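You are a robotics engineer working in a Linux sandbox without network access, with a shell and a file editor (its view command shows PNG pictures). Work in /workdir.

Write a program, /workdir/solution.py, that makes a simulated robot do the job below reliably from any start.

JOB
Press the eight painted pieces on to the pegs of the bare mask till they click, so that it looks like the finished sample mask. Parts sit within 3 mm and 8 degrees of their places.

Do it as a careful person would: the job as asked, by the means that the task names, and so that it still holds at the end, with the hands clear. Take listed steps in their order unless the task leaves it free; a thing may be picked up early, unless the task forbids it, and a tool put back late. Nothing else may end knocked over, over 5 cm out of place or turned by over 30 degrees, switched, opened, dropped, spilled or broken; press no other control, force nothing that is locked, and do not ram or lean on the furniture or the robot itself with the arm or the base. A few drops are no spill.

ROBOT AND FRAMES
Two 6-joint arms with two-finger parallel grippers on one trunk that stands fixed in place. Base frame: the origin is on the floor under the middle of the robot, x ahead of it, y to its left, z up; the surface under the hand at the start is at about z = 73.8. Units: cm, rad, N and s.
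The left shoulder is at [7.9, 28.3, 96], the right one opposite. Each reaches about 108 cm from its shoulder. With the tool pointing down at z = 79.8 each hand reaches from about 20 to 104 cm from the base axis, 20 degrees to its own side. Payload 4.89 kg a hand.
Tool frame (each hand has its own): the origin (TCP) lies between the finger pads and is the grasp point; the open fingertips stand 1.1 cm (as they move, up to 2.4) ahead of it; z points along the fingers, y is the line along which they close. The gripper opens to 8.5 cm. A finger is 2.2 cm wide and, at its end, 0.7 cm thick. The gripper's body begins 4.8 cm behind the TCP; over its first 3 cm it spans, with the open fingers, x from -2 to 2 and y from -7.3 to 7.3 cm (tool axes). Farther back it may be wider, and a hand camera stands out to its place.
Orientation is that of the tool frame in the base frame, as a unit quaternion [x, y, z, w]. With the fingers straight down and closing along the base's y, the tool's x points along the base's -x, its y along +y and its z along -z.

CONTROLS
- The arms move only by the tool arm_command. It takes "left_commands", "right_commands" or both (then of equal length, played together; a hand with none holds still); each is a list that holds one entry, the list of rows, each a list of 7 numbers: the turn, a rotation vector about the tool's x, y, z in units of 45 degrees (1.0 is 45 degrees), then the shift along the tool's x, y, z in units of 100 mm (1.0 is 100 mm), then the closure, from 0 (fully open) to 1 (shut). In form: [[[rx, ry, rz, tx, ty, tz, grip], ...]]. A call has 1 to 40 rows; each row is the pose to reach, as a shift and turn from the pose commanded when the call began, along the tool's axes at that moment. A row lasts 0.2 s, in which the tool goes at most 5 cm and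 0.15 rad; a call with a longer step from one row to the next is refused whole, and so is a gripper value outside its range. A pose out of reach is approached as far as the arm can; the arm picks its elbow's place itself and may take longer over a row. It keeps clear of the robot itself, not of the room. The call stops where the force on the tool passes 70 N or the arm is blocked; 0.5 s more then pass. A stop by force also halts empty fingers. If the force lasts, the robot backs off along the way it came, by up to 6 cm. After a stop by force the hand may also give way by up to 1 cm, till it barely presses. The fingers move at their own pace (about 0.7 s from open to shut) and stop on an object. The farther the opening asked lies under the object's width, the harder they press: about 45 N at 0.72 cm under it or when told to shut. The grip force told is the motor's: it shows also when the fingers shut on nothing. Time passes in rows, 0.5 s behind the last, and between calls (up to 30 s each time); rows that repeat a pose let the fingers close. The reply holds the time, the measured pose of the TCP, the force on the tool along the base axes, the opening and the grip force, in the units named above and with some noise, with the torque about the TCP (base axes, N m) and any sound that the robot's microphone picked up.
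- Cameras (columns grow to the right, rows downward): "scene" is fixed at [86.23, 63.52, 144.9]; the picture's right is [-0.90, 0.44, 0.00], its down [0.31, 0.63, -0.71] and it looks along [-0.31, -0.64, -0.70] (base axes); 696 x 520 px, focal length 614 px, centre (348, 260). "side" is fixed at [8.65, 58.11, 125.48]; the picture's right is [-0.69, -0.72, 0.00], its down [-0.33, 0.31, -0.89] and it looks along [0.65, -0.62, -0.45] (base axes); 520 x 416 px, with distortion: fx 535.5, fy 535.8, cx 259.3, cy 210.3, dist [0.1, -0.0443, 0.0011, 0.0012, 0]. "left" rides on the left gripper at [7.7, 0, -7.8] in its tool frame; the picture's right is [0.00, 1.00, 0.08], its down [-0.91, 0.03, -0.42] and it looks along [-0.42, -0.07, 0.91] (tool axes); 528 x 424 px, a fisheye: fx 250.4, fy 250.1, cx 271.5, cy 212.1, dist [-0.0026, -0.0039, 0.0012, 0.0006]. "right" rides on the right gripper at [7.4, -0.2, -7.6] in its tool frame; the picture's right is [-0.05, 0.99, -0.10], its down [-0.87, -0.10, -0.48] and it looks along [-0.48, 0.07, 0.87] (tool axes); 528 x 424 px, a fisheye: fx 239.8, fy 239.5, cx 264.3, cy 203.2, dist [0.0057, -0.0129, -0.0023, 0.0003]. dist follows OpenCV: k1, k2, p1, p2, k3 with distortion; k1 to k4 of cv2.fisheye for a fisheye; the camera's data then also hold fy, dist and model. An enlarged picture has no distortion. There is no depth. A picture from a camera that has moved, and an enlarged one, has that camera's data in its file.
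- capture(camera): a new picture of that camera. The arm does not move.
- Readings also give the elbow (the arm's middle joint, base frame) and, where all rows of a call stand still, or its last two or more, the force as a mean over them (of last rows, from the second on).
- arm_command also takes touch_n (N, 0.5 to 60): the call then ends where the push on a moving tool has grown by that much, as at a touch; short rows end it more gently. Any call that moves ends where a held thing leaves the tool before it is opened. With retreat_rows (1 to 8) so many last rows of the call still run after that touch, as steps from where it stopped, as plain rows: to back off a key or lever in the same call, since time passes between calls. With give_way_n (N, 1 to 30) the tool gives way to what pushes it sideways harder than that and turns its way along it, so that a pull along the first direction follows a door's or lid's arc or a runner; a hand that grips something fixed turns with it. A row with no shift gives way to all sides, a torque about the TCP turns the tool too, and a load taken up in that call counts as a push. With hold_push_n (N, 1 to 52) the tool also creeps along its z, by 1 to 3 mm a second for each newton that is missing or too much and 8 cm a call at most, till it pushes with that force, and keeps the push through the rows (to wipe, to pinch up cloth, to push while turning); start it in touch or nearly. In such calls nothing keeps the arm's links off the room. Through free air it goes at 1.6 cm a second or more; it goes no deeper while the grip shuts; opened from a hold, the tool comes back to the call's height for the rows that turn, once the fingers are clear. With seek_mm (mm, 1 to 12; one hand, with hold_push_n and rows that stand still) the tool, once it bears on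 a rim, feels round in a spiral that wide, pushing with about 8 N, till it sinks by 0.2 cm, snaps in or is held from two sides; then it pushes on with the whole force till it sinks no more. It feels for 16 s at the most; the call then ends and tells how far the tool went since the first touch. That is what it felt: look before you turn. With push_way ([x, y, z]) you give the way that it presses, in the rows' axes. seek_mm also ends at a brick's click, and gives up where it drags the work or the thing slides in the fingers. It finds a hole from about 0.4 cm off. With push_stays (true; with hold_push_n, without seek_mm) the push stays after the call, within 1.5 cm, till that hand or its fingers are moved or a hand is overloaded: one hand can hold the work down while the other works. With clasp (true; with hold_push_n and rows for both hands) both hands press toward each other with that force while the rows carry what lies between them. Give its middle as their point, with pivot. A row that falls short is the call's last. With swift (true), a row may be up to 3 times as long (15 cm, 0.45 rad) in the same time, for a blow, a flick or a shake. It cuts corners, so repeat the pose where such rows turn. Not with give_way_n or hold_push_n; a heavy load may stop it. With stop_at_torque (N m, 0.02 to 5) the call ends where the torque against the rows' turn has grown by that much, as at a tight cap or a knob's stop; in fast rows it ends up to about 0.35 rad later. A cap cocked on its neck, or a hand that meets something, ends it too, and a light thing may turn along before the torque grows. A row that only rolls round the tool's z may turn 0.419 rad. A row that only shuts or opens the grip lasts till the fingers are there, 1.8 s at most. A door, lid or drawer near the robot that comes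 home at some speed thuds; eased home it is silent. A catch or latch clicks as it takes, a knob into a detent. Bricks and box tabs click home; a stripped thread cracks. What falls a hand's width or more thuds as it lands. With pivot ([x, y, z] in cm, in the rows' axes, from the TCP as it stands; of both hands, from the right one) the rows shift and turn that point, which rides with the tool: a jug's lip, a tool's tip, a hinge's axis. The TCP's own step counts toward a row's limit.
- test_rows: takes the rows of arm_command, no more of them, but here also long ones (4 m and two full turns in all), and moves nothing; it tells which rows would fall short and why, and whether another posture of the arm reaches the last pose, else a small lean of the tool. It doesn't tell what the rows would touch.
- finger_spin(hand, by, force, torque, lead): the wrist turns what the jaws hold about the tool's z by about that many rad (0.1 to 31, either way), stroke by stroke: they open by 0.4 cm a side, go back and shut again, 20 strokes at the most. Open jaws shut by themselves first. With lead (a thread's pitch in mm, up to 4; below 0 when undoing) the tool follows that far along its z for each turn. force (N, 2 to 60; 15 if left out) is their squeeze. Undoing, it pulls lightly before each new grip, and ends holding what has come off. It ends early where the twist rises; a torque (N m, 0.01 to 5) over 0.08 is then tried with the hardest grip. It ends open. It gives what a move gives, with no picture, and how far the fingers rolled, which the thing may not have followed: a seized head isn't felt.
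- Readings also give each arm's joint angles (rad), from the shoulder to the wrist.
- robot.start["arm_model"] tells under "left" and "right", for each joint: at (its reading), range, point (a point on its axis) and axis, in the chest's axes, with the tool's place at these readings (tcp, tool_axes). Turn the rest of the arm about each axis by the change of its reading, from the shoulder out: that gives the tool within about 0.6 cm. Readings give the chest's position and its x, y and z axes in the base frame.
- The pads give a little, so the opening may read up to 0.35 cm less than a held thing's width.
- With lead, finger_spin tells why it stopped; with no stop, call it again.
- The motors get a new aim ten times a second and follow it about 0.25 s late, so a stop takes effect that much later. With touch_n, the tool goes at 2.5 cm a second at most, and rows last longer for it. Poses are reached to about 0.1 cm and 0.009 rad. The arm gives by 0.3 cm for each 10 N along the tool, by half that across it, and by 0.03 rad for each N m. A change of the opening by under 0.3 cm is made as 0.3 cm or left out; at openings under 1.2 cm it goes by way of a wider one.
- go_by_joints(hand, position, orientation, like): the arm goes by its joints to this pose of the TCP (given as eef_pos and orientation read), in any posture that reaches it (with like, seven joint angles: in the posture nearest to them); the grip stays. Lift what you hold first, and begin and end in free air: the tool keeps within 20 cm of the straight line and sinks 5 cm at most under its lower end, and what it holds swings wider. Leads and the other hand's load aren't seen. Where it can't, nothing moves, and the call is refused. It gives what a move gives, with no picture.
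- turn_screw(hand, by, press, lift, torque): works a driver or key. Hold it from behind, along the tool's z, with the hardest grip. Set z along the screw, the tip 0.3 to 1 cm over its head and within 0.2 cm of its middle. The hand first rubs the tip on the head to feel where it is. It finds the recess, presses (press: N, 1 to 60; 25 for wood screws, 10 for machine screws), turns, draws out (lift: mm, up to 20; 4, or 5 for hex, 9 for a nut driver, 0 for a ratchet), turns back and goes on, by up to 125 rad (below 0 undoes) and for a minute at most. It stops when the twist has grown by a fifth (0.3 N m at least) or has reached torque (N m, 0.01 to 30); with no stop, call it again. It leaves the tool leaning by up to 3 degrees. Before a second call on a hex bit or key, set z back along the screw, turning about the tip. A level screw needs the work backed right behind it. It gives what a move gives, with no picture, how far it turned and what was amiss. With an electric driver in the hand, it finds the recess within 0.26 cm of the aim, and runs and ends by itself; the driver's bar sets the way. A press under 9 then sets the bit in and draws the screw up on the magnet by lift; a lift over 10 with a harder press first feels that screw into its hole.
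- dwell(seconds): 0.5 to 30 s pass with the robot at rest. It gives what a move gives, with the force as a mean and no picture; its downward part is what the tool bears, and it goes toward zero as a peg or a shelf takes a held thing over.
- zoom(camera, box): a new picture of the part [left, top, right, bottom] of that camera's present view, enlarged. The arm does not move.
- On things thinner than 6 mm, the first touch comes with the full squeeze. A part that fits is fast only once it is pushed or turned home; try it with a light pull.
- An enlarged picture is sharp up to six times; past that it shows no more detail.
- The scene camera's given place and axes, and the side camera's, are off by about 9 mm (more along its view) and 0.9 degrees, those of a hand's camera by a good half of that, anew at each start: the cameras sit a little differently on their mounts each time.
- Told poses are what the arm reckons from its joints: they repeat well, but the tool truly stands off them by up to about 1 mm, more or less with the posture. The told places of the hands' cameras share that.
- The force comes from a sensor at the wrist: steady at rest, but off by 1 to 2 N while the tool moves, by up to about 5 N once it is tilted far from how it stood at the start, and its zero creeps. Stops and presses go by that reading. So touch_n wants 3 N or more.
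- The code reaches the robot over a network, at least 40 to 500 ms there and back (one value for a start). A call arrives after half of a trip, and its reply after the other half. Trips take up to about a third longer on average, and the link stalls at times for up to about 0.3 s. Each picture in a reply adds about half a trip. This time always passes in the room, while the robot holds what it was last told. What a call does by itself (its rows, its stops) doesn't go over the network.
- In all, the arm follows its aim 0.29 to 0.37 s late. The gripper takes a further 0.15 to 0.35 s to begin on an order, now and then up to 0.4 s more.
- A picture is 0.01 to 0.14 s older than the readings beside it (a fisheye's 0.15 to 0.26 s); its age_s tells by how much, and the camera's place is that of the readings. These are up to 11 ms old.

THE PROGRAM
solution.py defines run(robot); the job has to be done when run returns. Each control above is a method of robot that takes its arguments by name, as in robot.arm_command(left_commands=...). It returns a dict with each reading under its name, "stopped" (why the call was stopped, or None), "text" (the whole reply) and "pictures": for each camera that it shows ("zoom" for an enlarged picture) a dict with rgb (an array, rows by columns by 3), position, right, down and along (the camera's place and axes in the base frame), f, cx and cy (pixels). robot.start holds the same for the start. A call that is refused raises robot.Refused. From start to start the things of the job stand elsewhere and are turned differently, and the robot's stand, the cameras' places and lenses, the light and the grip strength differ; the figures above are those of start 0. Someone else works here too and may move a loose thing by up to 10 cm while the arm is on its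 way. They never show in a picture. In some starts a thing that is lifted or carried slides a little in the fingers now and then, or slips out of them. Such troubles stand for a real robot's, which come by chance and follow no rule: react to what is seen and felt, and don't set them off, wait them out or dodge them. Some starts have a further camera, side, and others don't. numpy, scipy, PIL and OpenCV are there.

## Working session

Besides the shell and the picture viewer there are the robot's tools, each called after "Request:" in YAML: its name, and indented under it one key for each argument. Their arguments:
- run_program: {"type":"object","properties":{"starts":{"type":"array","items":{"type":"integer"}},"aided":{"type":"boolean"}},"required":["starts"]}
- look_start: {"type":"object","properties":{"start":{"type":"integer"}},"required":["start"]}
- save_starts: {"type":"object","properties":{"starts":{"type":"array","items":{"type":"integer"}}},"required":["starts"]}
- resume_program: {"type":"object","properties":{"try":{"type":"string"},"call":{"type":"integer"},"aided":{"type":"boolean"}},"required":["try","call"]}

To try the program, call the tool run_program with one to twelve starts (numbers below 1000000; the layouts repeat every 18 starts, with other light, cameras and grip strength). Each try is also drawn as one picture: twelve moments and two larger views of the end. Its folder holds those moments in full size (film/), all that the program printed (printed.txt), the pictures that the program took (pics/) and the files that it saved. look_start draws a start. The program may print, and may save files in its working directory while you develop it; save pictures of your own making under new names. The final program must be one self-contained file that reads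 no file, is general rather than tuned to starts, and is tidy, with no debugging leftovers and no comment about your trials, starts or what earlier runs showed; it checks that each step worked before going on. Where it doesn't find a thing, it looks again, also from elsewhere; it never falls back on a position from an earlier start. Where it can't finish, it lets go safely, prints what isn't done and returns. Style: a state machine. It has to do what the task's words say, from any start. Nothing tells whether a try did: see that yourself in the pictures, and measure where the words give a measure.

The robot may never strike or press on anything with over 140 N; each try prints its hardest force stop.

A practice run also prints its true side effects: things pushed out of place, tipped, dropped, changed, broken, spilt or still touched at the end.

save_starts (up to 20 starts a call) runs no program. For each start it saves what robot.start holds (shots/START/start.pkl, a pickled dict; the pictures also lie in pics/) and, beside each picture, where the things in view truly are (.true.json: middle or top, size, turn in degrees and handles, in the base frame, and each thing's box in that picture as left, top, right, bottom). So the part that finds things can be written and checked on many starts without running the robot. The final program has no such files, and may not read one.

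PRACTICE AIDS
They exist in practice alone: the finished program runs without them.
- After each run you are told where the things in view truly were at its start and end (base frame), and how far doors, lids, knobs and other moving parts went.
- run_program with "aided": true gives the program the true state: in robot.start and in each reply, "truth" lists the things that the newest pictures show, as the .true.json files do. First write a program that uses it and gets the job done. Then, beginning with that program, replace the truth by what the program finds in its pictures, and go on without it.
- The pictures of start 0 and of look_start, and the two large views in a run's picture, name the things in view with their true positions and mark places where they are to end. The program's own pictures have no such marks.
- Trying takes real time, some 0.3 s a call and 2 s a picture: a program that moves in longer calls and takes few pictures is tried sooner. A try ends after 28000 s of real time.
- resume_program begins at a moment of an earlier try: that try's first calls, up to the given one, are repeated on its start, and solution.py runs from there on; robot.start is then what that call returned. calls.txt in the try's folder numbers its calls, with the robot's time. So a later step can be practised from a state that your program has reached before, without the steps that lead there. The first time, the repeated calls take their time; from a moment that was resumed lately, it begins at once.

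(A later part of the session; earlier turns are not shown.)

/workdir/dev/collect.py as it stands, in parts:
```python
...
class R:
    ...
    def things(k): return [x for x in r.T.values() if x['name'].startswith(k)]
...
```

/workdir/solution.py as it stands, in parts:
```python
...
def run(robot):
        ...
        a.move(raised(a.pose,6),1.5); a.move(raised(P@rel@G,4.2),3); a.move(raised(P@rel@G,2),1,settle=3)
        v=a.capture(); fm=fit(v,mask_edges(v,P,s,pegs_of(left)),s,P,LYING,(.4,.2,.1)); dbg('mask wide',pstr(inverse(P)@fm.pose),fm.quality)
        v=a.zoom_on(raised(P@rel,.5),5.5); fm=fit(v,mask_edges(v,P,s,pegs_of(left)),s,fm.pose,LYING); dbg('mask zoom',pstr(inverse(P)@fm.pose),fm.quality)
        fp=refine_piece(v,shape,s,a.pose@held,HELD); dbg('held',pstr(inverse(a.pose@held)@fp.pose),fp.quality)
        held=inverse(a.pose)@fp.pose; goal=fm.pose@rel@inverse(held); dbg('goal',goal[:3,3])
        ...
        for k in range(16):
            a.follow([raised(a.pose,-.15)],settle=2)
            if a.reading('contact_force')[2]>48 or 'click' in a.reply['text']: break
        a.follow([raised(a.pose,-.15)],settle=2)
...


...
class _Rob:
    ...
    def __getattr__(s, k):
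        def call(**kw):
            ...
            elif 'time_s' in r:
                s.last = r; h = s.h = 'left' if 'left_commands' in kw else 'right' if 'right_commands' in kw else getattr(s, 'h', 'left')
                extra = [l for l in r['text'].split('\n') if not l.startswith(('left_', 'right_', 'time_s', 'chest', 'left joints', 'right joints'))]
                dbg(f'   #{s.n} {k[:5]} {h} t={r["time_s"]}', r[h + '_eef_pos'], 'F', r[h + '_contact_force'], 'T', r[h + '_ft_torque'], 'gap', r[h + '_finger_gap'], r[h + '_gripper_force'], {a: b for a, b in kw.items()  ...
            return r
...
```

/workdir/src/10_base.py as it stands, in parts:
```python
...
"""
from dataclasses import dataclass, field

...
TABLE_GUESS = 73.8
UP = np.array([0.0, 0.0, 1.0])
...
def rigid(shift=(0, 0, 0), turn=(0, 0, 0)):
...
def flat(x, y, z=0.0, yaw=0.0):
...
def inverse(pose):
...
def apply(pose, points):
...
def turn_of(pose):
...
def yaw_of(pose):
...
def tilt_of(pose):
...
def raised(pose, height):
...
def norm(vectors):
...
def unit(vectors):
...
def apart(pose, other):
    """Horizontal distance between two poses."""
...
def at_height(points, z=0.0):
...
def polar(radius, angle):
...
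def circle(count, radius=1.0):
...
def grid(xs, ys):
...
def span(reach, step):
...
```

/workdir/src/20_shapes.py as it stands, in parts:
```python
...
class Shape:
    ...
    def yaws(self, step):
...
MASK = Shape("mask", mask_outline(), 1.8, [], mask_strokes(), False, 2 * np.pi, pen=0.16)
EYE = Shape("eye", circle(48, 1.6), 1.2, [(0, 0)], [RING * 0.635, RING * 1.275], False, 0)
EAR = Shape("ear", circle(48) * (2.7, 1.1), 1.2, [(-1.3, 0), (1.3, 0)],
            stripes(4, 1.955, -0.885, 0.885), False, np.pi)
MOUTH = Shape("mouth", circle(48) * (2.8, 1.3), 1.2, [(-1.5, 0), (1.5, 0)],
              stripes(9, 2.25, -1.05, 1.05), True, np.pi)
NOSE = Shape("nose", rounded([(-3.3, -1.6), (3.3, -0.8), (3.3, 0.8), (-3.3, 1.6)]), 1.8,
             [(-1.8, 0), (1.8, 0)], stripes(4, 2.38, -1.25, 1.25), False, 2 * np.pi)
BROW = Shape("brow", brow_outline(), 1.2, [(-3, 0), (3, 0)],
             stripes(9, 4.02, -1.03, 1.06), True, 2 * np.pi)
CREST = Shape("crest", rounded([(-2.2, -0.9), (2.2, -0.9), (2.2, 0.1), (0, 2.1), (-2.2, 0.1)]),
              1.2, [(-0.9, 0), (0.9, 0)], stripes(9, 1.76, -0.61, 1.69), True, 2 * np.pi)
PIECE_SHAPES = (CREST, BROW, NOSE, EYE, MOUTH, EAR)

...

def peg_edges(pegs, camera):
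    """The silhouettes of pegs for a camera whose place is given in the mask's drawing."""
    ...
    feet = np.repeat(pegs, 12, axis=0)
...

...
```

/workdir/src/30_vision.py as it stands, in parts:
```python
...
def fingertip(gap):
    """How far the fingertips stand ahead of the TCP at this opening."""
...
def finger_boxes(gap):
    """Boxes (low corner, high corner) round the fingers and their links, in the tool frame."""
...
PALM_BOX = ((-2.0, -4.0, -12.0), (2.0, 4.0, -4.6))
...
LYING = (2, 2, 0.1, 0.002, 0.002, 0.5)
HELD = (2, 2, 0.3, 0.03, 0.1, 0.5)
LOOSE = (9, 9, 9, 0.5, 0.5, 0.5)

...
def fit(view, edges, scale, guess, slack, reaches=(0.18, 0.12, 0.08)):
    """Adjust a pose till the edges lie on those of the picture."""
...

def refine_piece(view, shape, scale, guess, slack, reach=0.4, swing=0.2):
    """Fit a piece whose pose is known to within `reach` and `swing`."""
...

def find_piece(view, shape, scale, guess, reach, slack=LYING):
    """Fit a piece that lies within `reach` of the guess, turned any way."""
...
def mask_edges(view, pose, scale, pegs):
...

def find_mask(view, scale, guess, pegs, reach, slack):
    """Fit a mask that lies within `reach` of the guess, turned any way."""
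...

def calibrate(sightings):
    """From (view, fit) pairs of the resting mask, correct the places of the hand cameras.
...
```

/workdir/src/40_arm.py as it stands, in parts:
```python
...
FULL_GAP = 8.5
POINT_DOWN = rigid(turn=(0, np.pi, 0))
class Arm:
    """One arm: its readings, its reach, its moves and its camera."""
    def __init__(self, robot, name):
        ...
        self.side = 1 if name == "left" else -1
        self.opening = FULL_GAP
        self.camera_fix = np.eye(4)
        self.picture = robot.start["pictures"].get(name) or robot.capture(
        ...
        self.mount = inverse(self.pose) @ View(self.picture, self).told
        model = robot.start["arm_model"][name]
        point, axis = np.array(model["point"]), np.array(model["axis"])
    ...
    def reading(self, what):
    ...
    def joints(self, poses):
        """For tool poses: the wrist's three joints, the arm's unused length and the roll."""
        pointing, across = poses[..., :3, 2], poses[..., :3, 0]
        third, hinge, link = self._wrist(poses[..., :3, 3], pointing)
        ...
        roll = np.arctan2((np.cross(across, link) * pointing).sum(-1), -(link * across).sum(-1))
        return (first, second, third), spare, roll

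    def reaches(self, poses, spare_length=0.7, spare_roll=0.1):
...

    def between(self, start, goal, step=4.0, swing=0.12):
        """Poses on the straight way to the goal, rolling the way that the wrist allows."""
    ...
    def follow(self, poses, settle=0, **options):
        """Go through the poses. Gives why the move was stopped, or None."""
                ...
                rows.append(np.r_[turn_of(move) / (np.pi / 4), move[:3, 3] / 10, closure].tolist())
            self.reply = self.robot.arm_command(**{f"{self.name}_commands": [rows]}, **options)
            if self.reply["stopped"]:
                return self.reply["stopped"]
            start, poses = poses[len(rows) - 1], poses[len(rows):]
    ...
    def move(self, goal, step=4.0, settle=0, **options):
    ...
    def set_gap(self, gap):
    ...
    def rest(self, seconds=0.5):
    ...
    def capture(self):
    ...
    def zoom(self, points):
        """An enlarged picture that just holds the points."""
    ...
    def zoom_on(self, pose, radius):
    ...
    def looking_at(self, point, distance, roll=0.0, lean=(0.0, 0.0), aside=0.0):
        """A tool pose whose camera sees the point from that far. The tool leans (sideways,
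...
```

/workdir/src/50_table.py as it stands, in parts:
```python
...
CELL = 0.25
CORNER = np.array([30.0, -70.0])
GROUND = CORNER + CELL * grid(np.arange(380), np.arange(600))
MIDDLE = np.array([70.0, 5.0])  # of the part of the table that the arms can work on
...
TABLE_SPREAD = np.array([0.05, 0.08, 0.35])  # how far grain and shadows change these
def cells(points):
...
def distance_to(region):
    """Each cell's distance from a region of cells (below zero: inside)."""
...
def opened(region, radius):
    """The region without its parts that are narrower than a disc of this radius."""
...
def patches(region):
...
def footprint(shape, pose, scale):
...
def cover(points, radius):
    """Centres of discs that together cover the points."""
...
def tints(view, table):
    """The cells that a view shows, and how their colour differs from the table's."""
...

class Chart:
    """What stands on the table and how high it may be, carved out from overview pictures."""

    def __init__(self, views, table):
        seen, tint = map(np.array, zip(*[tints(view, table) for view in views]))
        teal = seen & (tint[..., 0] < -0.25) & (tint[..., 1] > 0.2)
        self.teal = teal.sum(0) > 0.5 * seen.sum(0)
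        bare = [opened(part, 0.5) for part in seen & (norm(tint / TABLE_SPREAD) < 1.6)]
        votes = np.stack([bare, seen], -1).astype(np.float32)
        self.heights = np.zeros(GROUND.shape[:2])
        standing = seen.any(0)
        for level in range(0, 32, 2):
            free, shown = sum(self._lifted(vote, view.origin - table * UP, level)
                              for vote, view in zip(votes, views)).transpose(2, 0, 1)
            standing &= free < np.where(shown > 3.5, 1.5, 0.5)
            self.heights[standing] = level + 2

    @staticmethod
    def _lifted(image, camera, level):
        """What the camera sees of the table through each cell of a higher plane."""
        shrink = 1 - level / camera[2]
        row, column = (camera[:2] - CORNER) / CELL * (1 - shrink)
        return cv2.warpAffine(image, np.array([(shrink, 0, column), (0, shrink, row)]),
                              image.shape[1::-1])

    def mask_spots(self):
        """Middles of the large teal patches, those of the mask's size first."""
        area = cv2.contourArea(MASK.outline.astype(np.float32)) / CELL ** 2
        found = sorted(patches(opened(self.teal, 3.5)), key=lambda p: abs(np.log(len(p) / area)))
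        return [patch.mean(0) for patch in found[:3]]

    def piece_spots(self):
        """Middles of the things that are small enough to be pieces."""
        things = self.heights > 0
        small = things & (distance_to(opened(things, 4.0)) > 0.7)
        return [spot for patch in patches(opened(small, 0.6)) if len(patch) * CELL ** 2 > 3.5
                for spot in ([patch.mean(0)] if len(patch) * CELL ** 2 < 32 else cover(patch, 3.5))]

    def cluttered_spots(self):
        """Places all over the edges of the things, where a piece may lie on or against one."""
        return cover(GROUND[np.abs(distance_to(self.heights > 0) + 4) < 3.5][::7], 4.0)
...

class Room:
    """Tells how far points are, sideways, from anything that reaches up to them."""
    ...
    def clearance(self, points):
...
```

View /workdir/tmp/a.png

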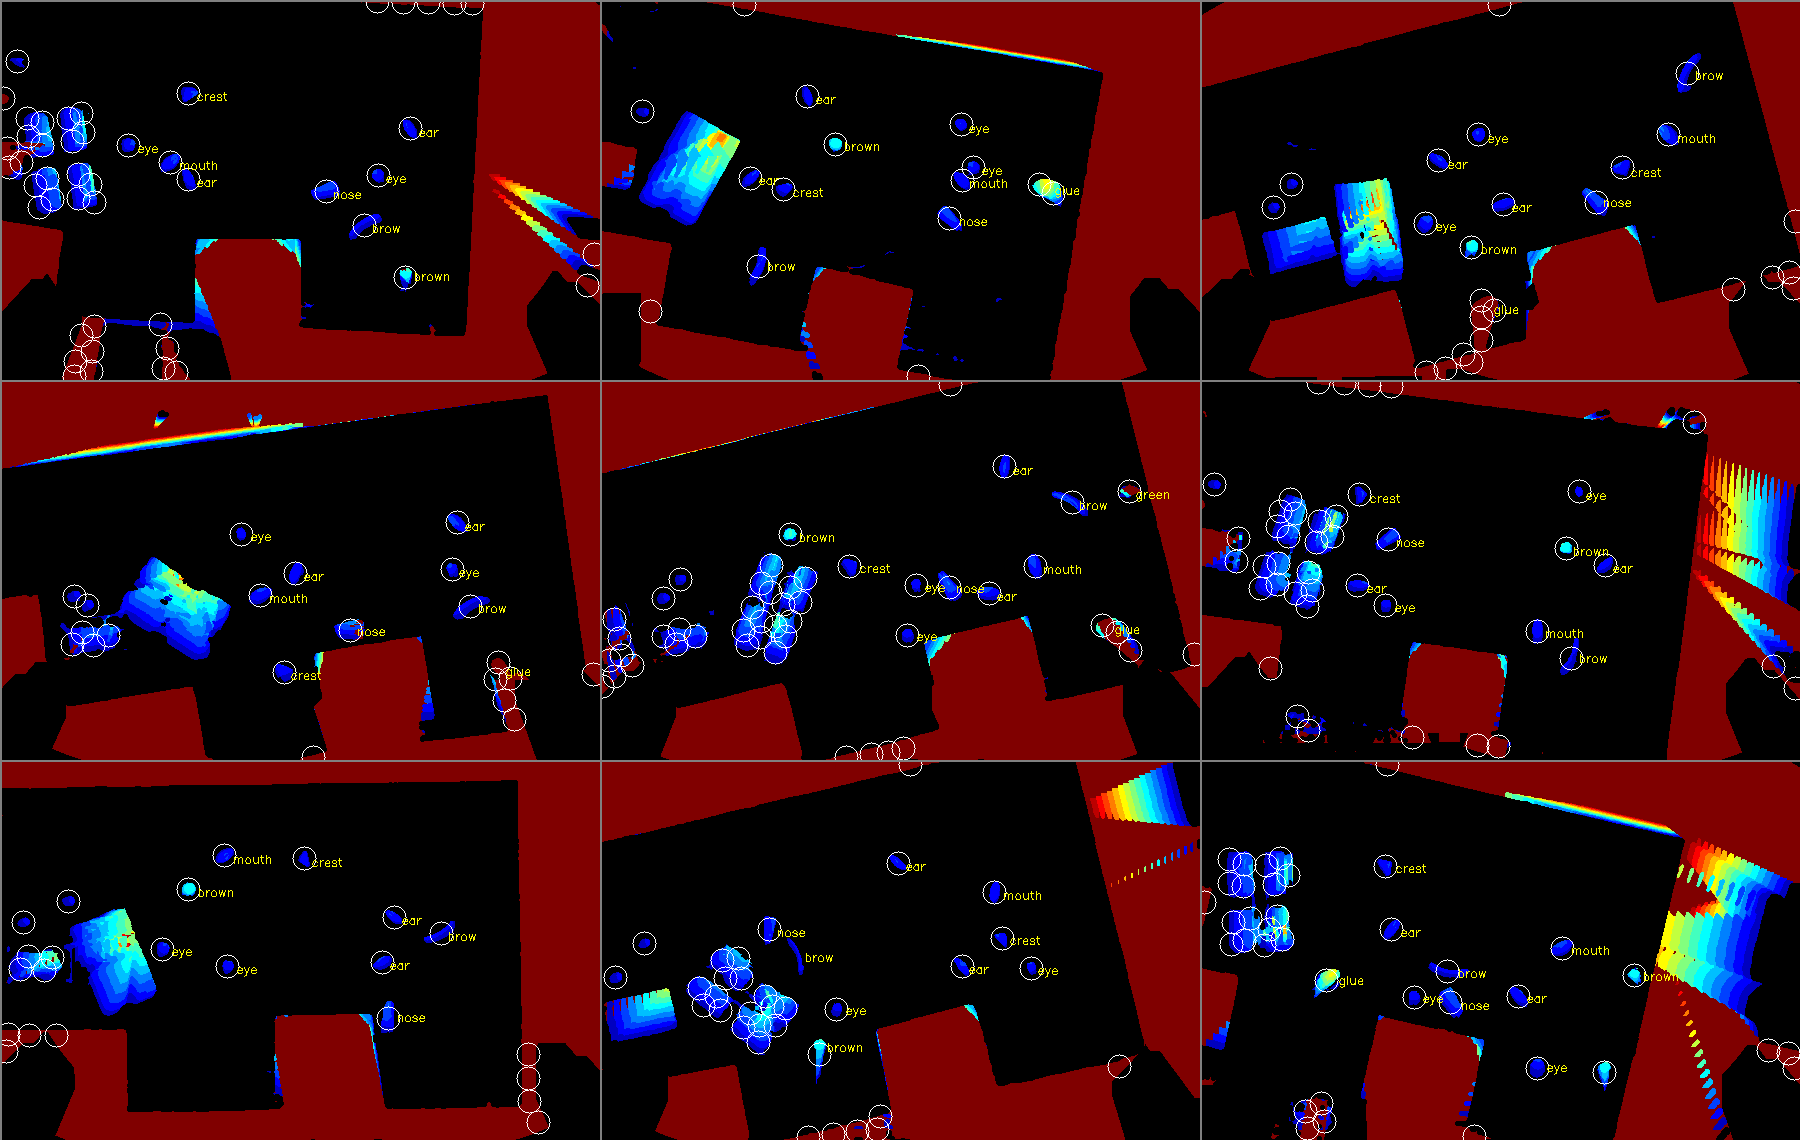

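```bash
cd /workdir && python3 - <<'E'
import re
s=open('src/50_table.py').read()
a=s.index('class Chart:'); b=s.index('class Room:')
s=s[:a]+'''class Chart:
    """What stands on the table and how high it may be, carved out from overview pictures."""

    def __init__(self, views, table):
        seen, tint = map(np.array, zip(*[tints(view, table) for view in views]))
        teal = seen & (tint[..., 0] < -0.25) & (tint[..., 1] > 0.2)
        self.teal = teal.sum(0) > 0.5 * seen.sum(0)
        bare = [opened(part, 0.5) for part in seen & (norm(tint / TABLE_SPREAD) < 1.6)]
        self._sights = np.stack([bare, seen], -1).astype(np.float32)
        self._cameras = [view.origin - table * UP for view in views]
        free, shown = self._votes(1.0)
        behind_edge = np.maximum.accumulate(opened(free > 0.5 * shown, 2.0), axis=0)
        self.things = behind_edge & (free < 0.4 * shown)
        self.heights = np.zeros(GROUND.shape[:2])
        standing = behind_edge & seen.any(0)
        for level in range(1, 32, 2):
            free, shown = self._votes(level)
            standing &= free < np.where(shown > 3.5, 1.5, 0.5)
            self.heights[distance_to(standing) < 0.5] = level + 2
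        self.wide = opened(self.things, 4.0)
        self._lean_back_easels()

    def _votes(self, level):
        """For each cell of a raised plane: in how many views the bare table shows through it,
        and in how many it is seen."""
        total = 0
        for sight, camera in zip(self._sights, self._cameras):
            shrink = 1 - level / camera[2]
            row, column = (camera[:2] - CORNER) / CELL * (1 - shrink)
            total += cv2.warpAffine(sight, np.array([(shrink, 0, column), (0, shrink, row)]),
                                    sight.shape[1::-1])
        return total.transpose(2, 0, 1)

    def _lean_back_easels(self):
        """The cameras can't carve behind the foot of an easel, so let wide things slope."""
        rows = np.arange(len(GROUND))[:, None]
        depth = (rows - np.maximum.accumulate(rows * ~self.things, axis=0)) * CELL
        slope = np.where(distance_to(self.wide) < 2.5, 3 + 2 * np.floor(depth), np.inf)
        self.heights = np.minimum(self.heights, slope)

    def mask_spots(self):
        """Middles of the large teal patches, those of the mask's size first."""
        area = cv2.contourArea(MASK.outline.astype(np.float32)) / CELL ** 2
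        found = sorted(patches(opened(self.teal, 3.5)), key=lambda p: abs(np.log(len(p) / area)))
        return [patch.mean(0) for patch in found[:3]]

    def piece_spots(self):
        """Where pieces may lie: lone small things, then clusters, then rims of large things."""
        small = patches(opened(self.things & (distance_to(self.wide) > 0.7), 0.3))
        yield [patch.mean(0) for patch in small if 4 < len(patch) * CELL ** 2 < 36]
        yield [spot for patch in small if len(patch) * CELL ** 2 > 16 for spot in cover(patch, 4.0)]
        yield cover(GROUND[self.things & (distance_to(self.things) > -7)][::7], 4.0)

    def erase(self, region, margin):
        """Forget a thing whose true shape is known."""
        near = distance_to(region) < margin
        self.heights[near], self.things[near] = 0, False


'''+s[b:]
open('src/50_table.py','w').write(s)

s=open('src/40_arm.py').read()
s=s.replace('''        """For tool poses: the wrist's three joints, the arm's unused length and the roll."""
''','''        """For tool poses: points along the wrist and forearm, the unused reach and the roll."""
''').replace('''        return (first, second, third), spare, roll
''','''        bend = np.sqrt(np.maximum(spare * (self.forearm - spare / 4), 0))
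        elbow = (first + self.base) / 2 + bend[..., None] * UP
        links = [third, second, first, 0.75 * first + 0.25 * elbow, (first + elbow) / 2]
        return np.stack(links, -2), spare, roll
''').replace('''    def between(self''','''    def within_reach(self, pose):
        """The pose, drawn towards the shoulder as far as is needed."""
        inward = at_height(unit((self.base - pose[:3, 3])[:2]))
        for _ in range(3):
            pose = rigid(inward * max(0.0, 0.7 - self.joints(pose)[1])) @ pose
        return pose

    def between(self''').replace('''            if self.reply["stopped"]:
''','''            self.heard += re.findall(r"[a-z]+", str(self.reply.get("heard", "")))
            if self.reply["stopped"]:
''').replace('''        self.opening = FULL_GAP
''','''        self.opening, self.heard = FULL_GAP, []
''')
open('src/40_arm.py','w').write(s)
s=open('src/10_base.py').read()
s=s.replace('from dataclasses import dataclass, field','import re\nfrom collections import Counter\nfrom dataclasses import dataclass\nfrom enum import Enum, auto')
open('src/10_base.py','w').write(s)
s=open('src/20_shapes.py').read()
a=s.index('PIECE_SHAPES'); b=s.index('def peg_edges')
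s=s[:a]+'''
# Where the pieces belong on the mask (shape, x, y, yaw), in an order that leaves the fingers room.
SEATS = ((EYE, -3.9, 2.0, 0), (EYE, 3.9, 2.0, 0), (BROW, 0, 5.7, 0), (CREST, 0, 9.3, 0),
         (MOUTH, 0, -7.5, 0), (NOSE, 0, -1.2, np.pi / 2),
         (EAR, -8.8, 0.5, np.pi / 2), (EAR, 8.8, 0.5, np.pi / 2))

# Where the fingers get a firm hold: x, y and the yaw of the pads.
FIRM_HOLDS = {EYE: [(0, 0, 0)], EAR: [(0, 0, 0)], MOUTH: [(0, 0, 0)], BROW: [(0, 0.5, 0)],
              NOSE: [(0, 0, 0), (0, 0, np.pi / 2)], CREST: [(0, -0.3, np.pi / 2), (0, 0.6, 0)]}


'''+s[b:]
open('src/20_shapes.py','w').write(s)
E
cat > src/60_world.py <<'E'


@dataclass(eq=False)
class Piece:
    shape: Shape
    pose: np.ndarray
    slack: tuple = LYING


@dataclass(eq=False)
class Seat:
    shape: Shape
    place: np.ndarray  # in the mask's drawing
    filled: bool = False
    clicked: bool = False
    presses: int = 0


class World:
    """What is known of the table, the mask and the loose pieces."""

    def __init__(self):
        self.table, self.scale, self.calibrated = TABLE_GUESS, 1.0, False
        self.chart = self.mask = None
        self.seats = [Seat(shape, flat(x, y, yaw=yaw)) for shape, x, y, yaw in SEATS]
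        self.pieces = []

    def free_seats(self, shape=None):
        return [seat for seat in self.seats if not seat.filled and shape in (None, seat.shape)]

    def missing_shapes(self):
        return list(Counter(seat.shape for seat in self.free_seats())
                    - Counter(piece.shape for piece in self.pieces))

    def pegs(self):
        """The bare pegs, in the mask's drawing."""
        return np.array([apply(seat.place, at_height(hole))[:2] for seat in self.free_seats()
                         for hole in seat.shape.holes]).reshape(-1, 2)

    def home(self, seat):
        """The pose of a piece that is pressed home on this seat."""
        offset = (seat.place[:3, 3] + seat.shape.thickness * UP) * self.scale
        return self.mask @ flat(*offset, yaw_of(seat.place))

    def lying(self, shape, spot, yaw=0.0):
        return flat(*spot, self.table + shape.thickness * self.scale, yaw)

    def room(self, without=None):
        if self.chart is None:
            return Room(np.zeros(GROUND.shape[:2]), self.table)
        heights = self.chart.heights.copy()
        parts = [(piece.shape, piece.pose) for piece in self.pieces if piece is not without]
        if self.mask is not None:
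            parts += [(MASK, self.mask)] + [(s.shape, self.home(s)) for s in self.seats if s.filled]
            pegs = at_height(self.pegs()[:, None] + circle(8, 0.18)) * self.scale
            heights[tuple(cells(apply(self.mask, pegs)).T)] = (MASK.thickness + 1) * self.scale
        for shape, pose in parts:
            top = pose[2, 3] - self.table + np.sin(tilt_of(pose)) * shape.radius
            heights = np.maximum(heights, footprint(shape, pose, self.scale) * top)
        return Room(heights, self.table)


# ---------------------------------------------------------------- planning

TILTS = (0, 0.12, -0.12, 0.24, -0.24, 0.36, -0.36, 0.5, -0.5, 0.65, -0.65, 0.8, -0.8)
TIP_FLOOR = 0.25  # the fingertips stay this far above the back of the piece
PICK_PLAY, RELEASE_PLAY = 1.6, 0.7  # how much wider than the piece the fingers open
BODY_BOXES = [PALM_BOX, ((5.5, -2.3, -12), (10.7, 2.3, -6.8)), ((-5.3, -4, -20), (5.3, 4, -9))]
DETOUR_COST = 1.2  # of laying a piece down on the way, to take it anew


@dataclass
class Grip:
    pose: np.ndarray  # of the tool, in the piece's frame
    width: float
    firm: bool


@dataclass
class Plan:
    cost: float
    arm: Arm
    piece: Piece
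    grip: Grip
    direct: bool


def pinch(centre, yaw, tilt, gap, floor):
    """A tool pose that leans about its closing line, with its lowest corner at `floor`."""
    lift = floor + 1.1 * abs(np.sin(tilt)) + np.cos(tilt)
    return (flat(*centre, lift, yaw) @ rigid(turn=(0, tilt, 0))
            @ flat(0, 0, fingertip(gap) - 1) @ POINT_DOWN)


def grips(shape, scale, firm):
    """Firm grips of a piece, or all those that will do to fetch it nearer."""
    holds = FIRM_HOLDS[shape] if firm else [
        (*shape.body.mean(0), yaw) for yaw in shape.yaws(np.pi / 12) if yaw < 3.1]
    found = []
    for x, y, yaw in holds:
        frame = flat(x * scale, y * scale, yaw=yaw)
        rim = apply(inverse(frame), at_height(shape.rim) * scale)
        between = rim[np.abs(rim[:, 0]) < 1.2, 1]
        width = np.ptp(between)
        centre = apply(frame, (0, between.min() + width / 2, 0))[:2]
        if width + 1.0 < FULL_GAP:
            found += [Grip(pinch(centre, yaw + turn, tilt, width,
                                 TIP_FLOOR - shape.thickness * scale), width, firm)
                      for turn in np.arange(0, max(shape.period, 1), np.pi) for tilt in TILTS]
    return found


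def alike(shape):
    """The turns that leave a piece looking the same."""
    return np.array([flat(0, 0, yaw=yaw) for yaw in np.arange(0, 6.2, shape.period or np.pi / 12)])


def carried(poses, points):
    return points @ poses[:, :3, :3].transpose(0, 2, 1) + poses[:, None, :3, 3]


def box_clearance(room, poses, box, step):
    axes = [np.linspace(low, high, int((high - low) / step) + 2) for low, high in zip(*box)]
    return room.clearance(carried(poses, np.stack(np.meshgrid(*axes), -1).reshape(-1, 3))).min(1)


def crowding(arm, room, poses, gap):
    """A cost for how near the fingers, the hand and the arm come to other things."""
    boxes, cost = finger_boxes(gap), 0
    for box in boxes[0::4] + boxes[1::4]:
        clear = box_clearance(room, poses, box, 0.6)
        cost += 5 * np.clip(0.1 - clear, 0, 1) + 0.03 * np.clip(2 - clear, 0, 2)
    for box in boxes[2::4] + boxes[3::4] + BODY_BOXES:
        cost += 0.6 * np.clip(1.5 - box_clearance(room, poses, box, 3.0), 0, 4)
    links = room.clearance(arm.joints(poses)[0] - 5 * UP)
    return cost + 0.4 * np.clip(7 - links, 0, 6).sum(1)


def effort(arm, room, poses, gap):
    """A cost for working at each of the tool poses; infinite where they are out of reach."""
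    cost, able = np.full(len(poses), np.inf), arm.reaches(poses)
    poses = poses[able]
    _, spare, roll = arm.joints(poses)
    lean = np.arccos(np.clip(-poses[:, 2, 2], -1, 1))
    slant = np.arccos(poses[:, 2, :3] @ unit(arm.camera))
    cost[able] = (crowding(arm, room, poses, gap) + 1.5 * lean ** 2 + 0.02 * roll ** 2
                  + 0.05 * np.maximum(4 - spare, 0) + 3 * np.maximum(slant - 0.95, 0)
                  + 0.02 * np.maximum(-arm.side * poses[:, 1, 3] - 10, 0))
    return cost


def best_pose(arm, room, options, grip_pose, gap):
    """Of several poses of a piece, the one at which this grip costs least, after that cost."""
    costs = effort(arm, room, options @ grip_pose, gap)
    return costs.min(), options[costs.argmin()]


def best_seat(world, arm, room, shape, grip):
    """The cost, the seat and the turn on it that suit a grip best."""
    choices = []
    for seat in world.free_seats(shape):
        home = world.home(seat)
        cost, pose = best_pose(arm, room, home @ alike(shape), grip.pose, grip.width + RELEASE_PLAY)
        choices.append((cost, seat, inverse(home) @ pose))
    return min(choices, key=lambda choice: choice[0])


def plan_piece(world, arms, piece):
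    """The cheapest way to take a piece, for its seat or else for a better place on the table."""
    room, shape = world.room(without=piece), piece.shape

    def taking(arm, grip, extra, direct):
        cost, pose = best_pose(arm, room, piece.pose @ alike(shape), grip.pose,
                               min(grip.width + PICK_PLAY, FULL_GAP))
        turned = Grip(inverse(piece.pose) @ pose @ grip.pose, grip.width, grip.firm)
        return Plan(cost + extra, arm, piece, turned, direct)

    firm = [(arm, grip) for arm in arms for grip in grips(shape, world.scale, True)]
    seating = [best_seat(world, arm, room, shape, grip)[0] for arm, grip in firm]
    plans = [taking(arm, grip, cost, True) for (arm, grip), cost in zip(firm, seating)]
    detour = min(seating) + DETOUR_COST
    if min(plan.cost for plan in plans) > detour:
        plans += [taking(arm, grip, detour, False) for arm, grip in firm]
        plans += [taking(arm, grip, detour + 0.5, False)
                  for arm in arms for grip in grips(shape, world.scale, False)]
    return min(plans, key=lambda plan: plan.cost)


def free_place(world, arm, shape, grip):
    """A pose for the held piece on the bare table, with room around it and within easy reach."""
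    room, now = world.room(), arm.pose @ inverse(grip.pose)
    spots = MIDDLE + grid(span(18, 2), span(40, 2)).reshape(-1, 2)
    clear = room.clearance(at_height(spots, world.table))
    cost = (0.03 * norm(spots - now[:2, 3]) + 0.5 * np.maximum(shape.radius + 4 - clear, 0)
            + 0.2 * np.maximum(norm(spots - arm.base[:2]) - 84, 0))
    nearest = np.argsort(cost)[:25]
    poses = np.array([world.lying(shape, spot, yaw_of(now) + turn)
                      for spot in spots[nearest] for turn in span(3, 1)])
    cost = np.repeat(cost[nearest], 7) + effort(arm, room, poses @ grip.pose, grip.width + PICK_PLAY)
    return poses[cost.argmin()]


def route(arm, room, goal, ceiling, load=None):
    """A way up, across and down to the goal, as low as the things on the table allow.
    `load` holds points on the underside of a carried piece, in the tool frame."""
    start, ways = arm.pose, []
    lowest = max(start[2, 3], goal[2, 3])
    for height in np.r_[lowest, np.arange(lowest + 3, ceiling, 3)]:
        over = [arm.within_reach(raised(pose, height - pose[2, 3])) for pose in (start, goal)]
        across = arm.between(*over, step=2.0)
        cost = crowding(arm, room, raised(across, -0.7), max(arm.gap, arm.opening)).max()
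        if load is not None:
            cost += np.clip(1 - room.clearance(carried(across, load) - 0.7 * UP).min(), 0, 2)
        ways.append((cost + 0.01 * height, [start, *over, goal]))
        if cost < 0.03:
            break
    corners, poses = min(ways, key=lambda way: way[0])[1], []
    for here, there in zip(corners, corners[1:]):
        if not np.allclose(here, there, atol=1e-3):
            poses += poses[-1:] + list(arm.between(here, there))
    return poses or [goal]
E
cat > src/70_job.py <<'E'


# ------------------------------------------------------- the state machine

OVERVIEW = 36.0  # height of the TCP above the table that is clear of everything on it
LOOK_HEIGHT, SEAT_HOVER = 5.0, 3.2
PIECE_SEEN, MASK_SEEN = 0.65, 0.45  # least quality of a fit that is believed
PRESS_FORCES = (20, 32, 44, 56)
CALIBRATION_VIEWS = (  # distance, roll, sideways and outward lean, aside
    (34, 0, 0, 0.25, 0), (25, 1.3, 0.3, 0.2, 0), (25, 0, 0, 0.25, 0.4),
    (25, 0, 0, 0.5, 0), (25, 0, 0, 0.25, -0.4), (25, -1.3, -0.3, 0.2, 0))


class State(Enum):
    SURVEY = auto()
    FIND_MASK = auto()
    CALIBRATE = auto()
    FIND_PIECES = auto()
    CHOOSE = auto()
    APPROACH = auto()
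    GRASP = auto()
    CARRY = auto()
    ALIGN = auto()
    FOLLOW_MASK = auto()
    SET_ON = auto()
    INSPECT = auto()
    PRESS = auto()
    PUT_DOWN = auto()
    RECOVER = auto()
    FINAL_CHECK = auto()
    FINISH = auto()
    END = auto()


# How often a state may be entered without a further piece getting home.
PATIENCE = {State.SURVEY: 6, State.CALIBRATE: 3, State.APPROACH: 12, State.ALIGN: 20,
            State.RECOVER: 6, State.FINAL_CHECK: 4}


class Setback(Exception):
    """A move did not get to its end."""


class Job:
    """Each state is a method that does one step, checks it and names the next state."""

    def __init__(self, robot):
        self.robot, self.world = robot, World()
        self.arms = [Arm(robot, "left"), Arm(robot, "right")]
        self.arm = self.arms[0]  # the one at work; the other waits aside
        self.visits, self.most_done = Counter(), 0
        self.overviews = []
        self.plan = self.grip = self.seat = self.turn = None
        self.misses = 0

    def run(self):
        state = State.SURVEY
        while state is not State.END:
            done = sum(seat.clicked for seat in self.world.seats)
            if done > self.most_done:
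                self.visits, self.most_done = Counter(), done
            self.visits[state] += 1
            if self.visits[state] > PATIENCE.get(state, 60):
                state = State.FINISH
            try:
                state = getattr(self, state.name.lower())()
            except (Setback, self.robot.Refused) as trouble:
                print(f"{state.name.lower()} was cut short: {trouble}")
                state = State.END if state is State.FINISH else State.RECOVER
        self.report()

    def report(self):
        undone = [f"{seat.shape.name} ({'no click heard' if seat.filled else 'not fitted'})"
                  for seat in self.world.seats if not seat.clicked]
        print("Not done: " + ", ".join(undone) if undone else "All eight pieces are pressed home.")

    # ---- moving and looking

    def go(self, arm, goal, settle=0):
        world, load = self.world, None
        if self.grip and arm is self.arm:
            shape = self.plan.piece.shape
            load = apply(inverse(self.grip.pose),
                         at_height(shape.rim, -shape.thickness) * world.scale)
        poses = route(arm, world.room(), arm.within_reach(goal), world.table + OVERVIEW, load)
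        self.insist(arm.follow(poses, settle))

    @staticmethod
    def insist(stopped):
        if stopped:
            raise Setback(stopped)

    def park(self, arm):
        aside = flat(42, 46 * arm.side, self.world.table + OVERVIEW) @ POINT_DOWN
        if apart(arm.pose, aside) > 2:
            self.go(arm, aside)

    def travel(self, arm, goal):
        """Bring an arm to rest at a pose, with the other one out of the way."""
        for other in self.arms:
            if other is not arm:
                self.park(other)
        self.arm = arm
        self.go(arm, goal, settle=3)

    def rise(self, height, settle=0):
        arm = self.arm
        self.insist(arm.move(arm.within_reach(raised(arm.pose, height)), 1.5, settle))

    def overlook(self, pose, radius):
        """An enlarged picture of a place on the table from high above."""
        arm, point = self.arm, pose[:3, 3]
        sight = unit(apply(inverse(arm.pose), point) - arm.camera)
        steep = -(arm.pose[:3, :3] @ sight)[2] > 0.85
        if not (steep and abs(sight[1]) < 0.45 and -0.35 < sight[0] < 0.2 and radius < 10):
            arm = arm if self.grip else min(self.arms, key=lambda arm: norm(arm.base - point))
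            goal = arm.looking_at(point, 43, lean=(0, 0.15))
            self.travel(arm, raised(goal, self.world.table + OVERVIEW - goal[2, 3]))
        return arm.zoom_on(pose, radius)

    def track_mask(self, view, reaches, slack=LYING):
        """Bring the mask's pose up to date. Tells whether it was seen about where it lay."""
        world = self.world
        found = fit(view, mask_edges(view, world.mask, world.scale, world.pegs()), world.scale,
                    world.lying(MASK, world.mask[:2, 3], yaw_of(world.mask)), slack, reaches)
        if found.quality > MASK_SEEN:
            world.mask = found.pose
        return found.quality > MASK_SEEN

    def seek_mask(self, spot, reach):
        world = self.world
        guess = world.lying(MASK, spot)
        found = find_mask(self.overlook(guess, MASK.radius + reach), world.scale, guess,
                          world.pegs(), reach, LYING if world.calibrated else UNSCALED)
        if found.quality > MASK_SEEN:
            world.mask = found.pose
        return found.quality > MASK_SEEN

    def identify(self, view, spot, reach, lifts=(0,)):
        """Note the missing piece that the view shows near a spot, if there is one."""
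        world, sightings = self.world, []
        for shape in world.missing_shapes():
            for lift in lifts:
                slack = LOOSE if lift else LYING
                found = find_piece(view, shape, world.scale, raised(world.lying(shape, spot), lift),
                                   reach, slack)
                known = [piece.pose for piece in world.pieces] + [
                    world.home(seat) for seat in world.seats if seat.filled]
                if found.quality > PIECE_SEEN and all(apart(found.pose, pose) > 1 for pose in known):
                    sightings.append((found.quality - 0.05 * bool(lift),
                                      Piece(shape, found.pose, slack)))
        if sightings:
            piece = max(sightings, key=lambda sighting: sighting[0])[1]
            world.pieces.append(piece)
            world.chart.erase(footprint(piece.shape, piece.pose, world.scale), 1.8)

    def sits_right(self, view, seat, height):
        """Whether the view shows the piece on its pegs, at most so far above its place."""
        home = self.world.home(seat)
        found = refine_piece(view, seat.shape, self.world.scale, home, HELD)
        error = inverse(home) @ found.pose
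        return (found.quality > PIECE_SEEN and norm(error[:2, 3]) < 0.25 and error[2, 3] < height
                and abs(yaw_of(error)) < 0.1 and tilt_of(error) < 0.2)

    def listen(self):
        """A snap tells that the piece at hand went home, a pop that it came loose again."""
        for sound in self.arm.heard:
            if sound in ("snap", "click", "pop"):
                self.seat.clicked = sound != "pop"
        self.arm.heard = []

    # ---- states

    def survey(self):
        """Picture the whole table, from other places each time."""
        shift = polar(5.0, 2.4 * self.visits[State.SURVEY]) * (self.visits[State.SURVEY] > 1)
        self.overviews = []
        for arm in sorted(self.arms, key=lambda arm: arm is not self.arm):
            arm.opening = FULL_GAP
            for x, y, lean in ((-16, 38, 0), (10, 38, 0.25), (10, 12, 0.25), (-16, 12, 0)):
                place = MIDDLE + shift + (x, y * arm.side)
                self.travel(arm, rigid((*place, self.world.table + OVERVIEW), (0, -lean, 0))
                            @ POINT_DOWN)
                self.overviews.append(arm.capture())
        self.world.chart, self.world.pieces = Chart(self.overviews, self.world.table), []
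        return State.FIND_MASK

    def find_mask(self):
        world = self.world
        spots = [(spot, 4) for spot in world.chart.mask_spots()]
        if world.calibrated:
            spots.insert(0, (world.mask[:2, 3], 11))
        if not any(self.seek_mask(spot, reach) for spot, reach in spots):
            return State.SURVEY
        world.chart.erase(footprint(MASK, world.mask, world.scale), 2.0)
        return State.FIND_PIECES if world.calibrated else State.CALIBRATE

    def calibrate(self):
        """Views of the mask from all round tell its size, its height and how the cameras sit."""
        world, sightings = self.world, []
        guess = world.lying(MASK, world.mask[:2, 3])
        for arm in sorted(self.arms, key=lambda arm: arm is not self.arm):
            for distance, roll, sideways, outward, aside in CALIBRATION_VIEWS:
                poses = np.array([arm.looking_at(guess[:3, 3], distance, roll,
                                                 (sideways, outward + more), aside)
                                  for more in np.arange(0, 0.4, 0.05)])
                for pose in poses[arm.reaches(poses)][:1]:
                    self.travel(arm, pose)
                    view = arm.zoom_on(guess, MASK.radius + 1.5)
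                    found = find_mask(view, 1.0, guess, world.pegs(), 4, UNSCALED)
                    if found.quality > 0.55:
                        sightings.append((view, found))
        if any(sum(view.arm is arm for view, _ in sightings) < 3 for arm in self.arms):
            return State.SURVEY
        mask, scale, fixes, misfit = calibrate(sightings)
        if misfit > 0.3:
            return State.SURVEY
        for arm in self.arms:
            arm.camera_fix = fixes[arm]
        world.mask, world.scale, world.calibrated = mask, scale, True
        world.table = mask[2, 3] - MASK.thickness * scale
        world.chart = Chart(self.overviews, world.table)
        world.chart.erase(footprint(MASK, mask, scale), 2.0)
        return State.FIND_PIECES

    def find_pieces(self):
        """Look closely at the likely spots; if none holds a piece, also on and against things."""
        world, middle = self.world, self.world.mask[:2, 3]
        for rank, spots in enumerate(world.chart.piece_spots()):
            if rank == 2:
                if world.pieces:
                    break
                spots = cover(GROUND[footprint(MASK, world.mask, 1.15 * world.scale)], 4.0) + spots
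            for spot in sorted(spots, key=lambda spot: -self.arm.side * spot[1]):
                if world.missing_shapes() and norm(spot - middle) < 55:
                    view = self.overlook(world.lying(EYE, spot), 7.5)
                    self.identify(view, spot, 4 if rank else 2.5, (0, 1.3, 2.6)[:1 + 2 * (rank > 1)])
        return State.CHOOSE

    def choose(self):
        world, plans = self.world, []
        if not world.free_seats():
            return State.FINAL_CHECK
        order = [seat.shape for seat in world.free_seats()]
        for piece in sorted(world.pieces, key=lambda piece: order.index(piece.shape)):
            if piece.shape is CREST and any(plan.piece.shape is BROW for plan in plans):
                continue  # it would leave too little room for the fingers that hold the brow
            plan = plan_piece(world, self.arms, piece)
            if np.isfinite(plan.cost):
                plans.append(plan)
            if plan.cost < 1.5:
                break
        if not plans:
            return State.SURVEY
        self.plan = min(plans, key=lambda plan: plan.cost)
        return State.APPROACH

    def approach(self):
        """Hover over the piece and see that it is still there."""
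        arm, piece, grip = self.plan.arm, self.plan.piece, self.plan.grip
        arm.opening = min(grip.width + PICK_PLAY, FULL_GAP)
        self.travel(arm, raised(piece.pose @ grip.pose, LOOK_HEIGHT))
        view = arm.zoom_on(piece.pose, piece.shape.radius + 1.5)
        found = refine_piece(view, piece.shape, self.world.scale, piece.pose, piece.slack, 0.8)
        if found.quality < PIECE_SEEN:
            return State.SURVEY
        piece.pose = found.pose
        return State.GRASP

    def grasp(self):
        arm, piece, grip = self.arm, self.plan.piece, self.plan.grip
        goal = piece.pose @ grip.pose
        above = raised(goal, 2.0)
        self.insist(arm.follow([*arm.between(arm.pose, above, 0.5), *arm.between(above, goal, 0.4)],
                               settle=1, touch_n=8))
        arm.set_gap(0)
        if arm.gap < 1.0 or (grip.firm and abs(arm.gap - grip.width) > 0.5):
            return State.RECOVER
        self.world.pieces.remove(piece)
        self.grip, self.misses = Grip(inverse(piece.pose) @ arm.pose, arm.gap, grip.firm), 0
        self.rise(LOOK_HEIGHT)
        return State.CARRY if self.plan.direct else State.PUT_DOWN

    def carry(self):
        world = self.world
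        cost, self.seat, self.turn = best_seat(world, self.arm, world.room(),
                                               self.plan.piece.shape, self.grip)
        if cost > self.plan.cost + 3:
            return State.PUT_DOWN
        self.travel(self.arm, raised(world.home(self.seat) @ self.turn @ self.grip.pose, SEAT_HOVER))
        return State.ALIGN

    def align(self):
        """Measure the pegs and the held piece in one picture."""
        arm, world, shape = self.arm, self.world, self.seat.shape
        if not self.track_mask(arm.capture(), (0.5, 0.25, 0.12)):
            return State.FOLLOW_MASK
        held = arm.pose @ inverse(self.grip.pose)
        view = arm.zoom(np.vstack([apply(held, at_height(shape.rim * 1.3)),
                                   apply(world.home(self.seat), at_height(circle(12, 5.5), -1))]))
        self.track_mask(view, (0.18, 0.12, 0.08))
        found = refine_piece(view, shape, world.scale, held, HELD, 0.8)
        if found.quality < PIECE_SEEN:
            return State.PUT_DOWN
        self.grip.pose = inverse(found.pose) @ arm.pose
        goal = world.home(self.seat) @ self.turn @ self.grip.pose
        shifted = apart(goal, arm.pose) > 1.5 or norm(turn_of(inverse(goal) @ arm.pose)) > 0.2
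        return State.CARRY if shifted or not arm.reaches(goal, 0.2, 0.02) else State.SET_ON

    def set_on(self):
        """Lower the holes over the pegs, and let go once the piece has sunk on to them."""
        arm = self.arm
        goal = self.world.home(self.seat) @ self.turn @ self.grip.pose
        above = raised(goal, 1.35)
        for _ in range(3):
            self.insist(arm.move(above, 0.5, settle=1))
            if apart(arm.pose, above) < 0.04:
                break
        arm.heard = []
        arm.follow(arm.between(above, raised(goal, -0.4), 0.12), touch_n=5)
        if arm.gap < 0.5:
            return State.RECOVER
        if arm.pose[2, 3] - goal[2, 3] > 0.5:
            self.misses += 1
            self.rise(SEAT_HOVER - 1, settle=3)
            return State.ALIGN if self.misses < 4 else State.PUT_DOWN
        self.rise(0.03 * max(arm.reading("contact_force")[2], 0))
        arm.set_gap(self.grip.width + RELEASE_PLAY)
        self.grip, self.seat.filled, self.seat.presses = None, True, 0
        self.rise(LOOK_HEIGHT, settle=3)
        return State.INSPECT

    def inspect(self):
        """See whether the piece is on its pegs, and whether it wants pressing."""
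        seat, world = self.seat, self.world
        self.listen()
        view = self.arm.zoom_on(world.home(seat), 6.5)
        if not (self.track_mask(view, (0.4, 0.2, 0.1)) and self.sits_right(view, seat, 0.8)):
            return State.FINAL_CHECK
        return State.PRESS if seat.presses < (1 if seat.clicked else 3) else State.CHOOSE

    def press(self):
        """Push on the piece with the shut fingers, harder and harder till it clicks."""
        seat, world = self.seat, self.world
        room, home = world.room(), world.home(seat)
        poses = np.array([home @ pinch((0, 0), yaw, tilt, 0, 0)
                          for yaw in np.arange(0, 6.2, np.pi / 8) for tilt in TILTS])
        costs = {arm: effort(arm, room, poses, 0) + 0.5 * (arm is not self.arm) for arm in self.arms}
        costs[self.arm] += 0.1 * np.abs(self.arm.joints(poses)[2] - self.arm.joints(self.arm.pose)[2])
        arm = min(costs, key=lambda arm: costs[arm].min())
        touch = poses[costs[arm].argmin()]
        arm.opening = 0
        self.travel(arm, raised(touch, 2.5))
        self.insist(arm.move(raised(touch, 0.7), 0.6))
        seat.presses += 1
        for force in PRESS_FORCES:
            pushing = max(arm.reading("contact_force")[2], 0)
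            arm.move(raised(arm.pose, -1 - 0.06 * (force - pushing)), 0.1,
                     touch_n=max(force - pushing, 4))
            self.listen()
            if seat.clicked:
                break
        self.rise(2)
        arm.opening = 4.0
        self.rise(LOOK_HEIGHT - 3, settle=3)
        return State.INSPECT

    def follow_mask(self):
        """The mask is no longer where it lay."""
        if self.seek_mask(self.world.mask[:2, 3], 11):
            return State.CARRY
        return State.PUT_DOWN

    def put_down(self):
        """Lay the held piece on the table, to take it anew."""
        arm, world, shape = self.arm, self.world, self.plan.piece.shape
        place = free_place(world, arm, shape, self.grip)
        goal = place @ self.grip.pose
        self.travel(arm, raised(goal, 3))
        arm.move(raised(goal, -0.5), 0.2, touch_n=4)
        arm.set_gap(arm.gap + PICK_PLAY)
        self.grip = None
        self.rise(LOOK_HEIGHT, settle=3)
        self.identify(arm.zoom_on(place, shape.radius + 2.5), place[:2, 3], 2)
        return State.CHOOSE

    def recover(self):
        """After a move that went wrong: free the hand and look at everything anew."""
        arm = self.arm
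        arm.rest()
        if self.grip and arm.gap > 0.5:
            self.rise(3)
            return State.PUT_DOWN
        self.grip = None
        arm.set_gap(arm.gap + 1)
        self.rise(LOOK_HEIGHT)
        return State.SURVEY

    def final_check(self):
        """Look at the whole mask: every piece must sit in its place and must have clicked."""
        world = self.world
        if not self.seek_mask(world.mask[:2, 3], 11):
            return State.SURVEY
        for seat in world.seats:
            if seat.filled and not self.sits_right(self.arm.zoom_on(world.home(seat), 6), seat, 1.0):
                seat.filled = seat.clicked = False
        for self.seat in world.seats:
            if self.seat.filled and not self.seat.clicked and self.seat.presses < 3:
                return State.PRESS
        return State.SURVEY if world.free_seats() else State.FINISH

    def finish(self):
        if self.grip:
            self.put_down()
        for arm in self.arms:
            self.park(arm)
        return State.END


def run(robot):
    Job(robot).run()
E
sed -i 's/^LOOSE = (9, 9, 9, 0.5, 0.5, 0.5)/LOOSE = (9, 9, 9, 0.5, 0.5, 0.5)\nUNSCALED = (9, 9, 9, 0.03, 0.03, 0.5)/' src/30_vision.py
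cat > dev/hook.py <<'E'


import pickle as _pk, time as _tm, traceback as _tb
_LOG = []; _F = open('dbg.txt', 'w'); np.set_printoptions(precision=3, suppress=True, linewidth=200); _X = {}
def dbg(*a):
    _F.write(' '.join(str(round(float(x), 3)) if isinstance(x, (float, np.floating)) else str(x) for x in a) + '\n'); _F.flush()
def pstr(T): return f"{T[:3,3].round(2)} {np.degrees(turn_of(T)).round(1)}"
class _Rob:
    def __init__(s, r): s._r = r; s.start = r.start; s.Refused = r.Refused; s.n = 0; s.last = r.start; s._note('start', r.start); s.truth = {}
    def _note(s, tag, r):
        for c, p in r.get('pictures', {}).items():
            p = dict(p); p['rgb'] = cv2.imencode('.png', p['rgb'])[1]
            J = _X.get('job'); w = J and J.world
            st = J and dict(mask=w.mask, scale=w.scale, table=w.table, fix={a.name: a.camera_fix for a in J.arms}, filled=[x.filled for x in w.seats], grip=J.grip and J.grip.pose.copy(), seat=J.seat and w.seats.index(J.seat), piece=J.plan and (J.plan.piece.shape.name, J.plan.piece.pose))
            _LOG.append(dict(tag=tag, state=_X.get('state'), st=st, n=s.n, cam=c, pic=p, read={k: v for k, v in s.last.items() if k not in ('pictures', 'text', 'truth', 'arm_model')}, truth=r.get('truth')))
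    def __getattr__(s, k):
        def call(**kw):
            r = getattr(s._r, k)(**kw); s.n += 1
            if k in ('capture', 'zoom'):
                s._note((k, kw['camera']), r); dbg(f'   #{s.n} {k} {kw["camera"]} {kw.get("box","")} pic{len(_LOG)-1}'); s.truth = r.get('truth', s.truth)
            elif 'time_s' in r:
                s.last = r; h = s.h = 'left' if 'left_commands' in kw else 'right' if 'right_commands' in kw else getattr(s, 'h', 'left')
                dbg(f'   #{s.n} {k[:5]} {h} t={r["time_s"]}', r[h + '_eef_pos'], 'F', r[h + '_contact_force'], 'gap', r[h + '_finger_gap'], r[h + '_gripper_force'], {a: np.round(b,1).tolist() for a, b in kw.items() if 'commands' not in a} or '', 'HEARD ' + str(r['heard']) if r.get('heard') else '', ('TOUCH' if 'as much as was asked' in r['stopped'] else 'STOP ' + r['stopped']) if r['stopped'] else '')
            return r
        return call
def _wrap(owner, name, after):
    get = owner.get if isinstance(owner, dict) else lambda n: getattr(owner, n)
    f = get(name)
    def g(*a, **k):
        r = f(*a, **k); after(r, *a, **k); return r
    owner.__setitem__(name, g) if isinstance(owner, dict) else setattr(owner, name, g)
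def _state(name):
    f = getattr(Job, name)
    def g(s):
        _X['job'] = s; _X['state'] = name; dbg('==', name.upper(), s.plan.piece.shape.name if s.plan else '', 'cpu %.0f' % _tm.process_time()); return f(s)
    setattr(Job, name, g)
for _s in State:
    if _s is not State.END: _state(_s.name.lower())
_G = globals()
def _a(r, view, shape, scale, guess, *a, **k):
    if _X['state'] != 'find_pieces': dbg('  refine', shape.name, 'q', r.quality, 'd', pstr(inverse(guess) @ r.pose))
_wrap(_G, 'refine_piece', _a)
_wrap(_G, 'find_piece', lambda r, view, shape, *a, **k: r.quality > .45 and dbg('  find', shape.name, 'q', r.quality, pstr(r.pose)))
_wrap(_G, 'find_mask', lambda r, *a, **k: dbg('  findmask q', r.quality, pstr(r.pose)))
def _a(r, view, edges, scale, guess, *a, **k):
    if _tb.extract_stack(limit=3)[0].name == 'track_mask': dbg('  track q', r.quality, len(r.edges.points) if r.edges else 0, 'd', pstr(inverse(guess) @ r.pose))
_wrap(_G, 'fit', _a)
_wrap(_G, 'calibrate', lambda r, *a: dbg('  CAL', pstr(r[0]), 'scale', r[1], 'table', r[0][2, 3] - 1.8 * r[1], 'misfit', r[3], [pstr(x) for x in r[2].values()]))
def _a(r, world, arms, piece):
    T = piece.pose @ r.grip.pose; j = r.arm.joints(T)
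    dbg('  plan', piece.shape.name, piece.pose[:2, 3].round(1), 'cost', r.cost, r.arm.name, 'w', r.grip.width, 'lean', np.arccos(-T[2, 2].clip(-1, 1)), 'spare', j[1], 'roll', j[2], 'direct' if r.direct else 'DETOUR', '' if r.grip.firm else 'LOOSE')
_wrap(_G, 'plan_piece', _a)
_run = run
def run(robot):
    try: _run(_Rob(robot))
    except Exception: dbg(_tb.format_exc()); print(_tb.format_exc()[-600:])
    dbg('cpu', _tm.process_time())
    _pk.dump(dict(log=_LOG), open('log.pkl', 'wb'))
E
cat > mk.sh <<'E'
#!/bin/sh
cd /workdir
if [ "$1" = final ]; then cat src/*.py > solution.py; else cat src/*.py $1 dev/hook.py > solution.py; fi
python3 -c "import ast;ast.parse(open('solution.py').read())" && wc -l solution.py
E
chmod +x mk.sh; ./mk.sh; df -h /workdir | tail -1
```

```text
1506 solution.py
/dev/vda        252G  2.0G   80G   3% /
```

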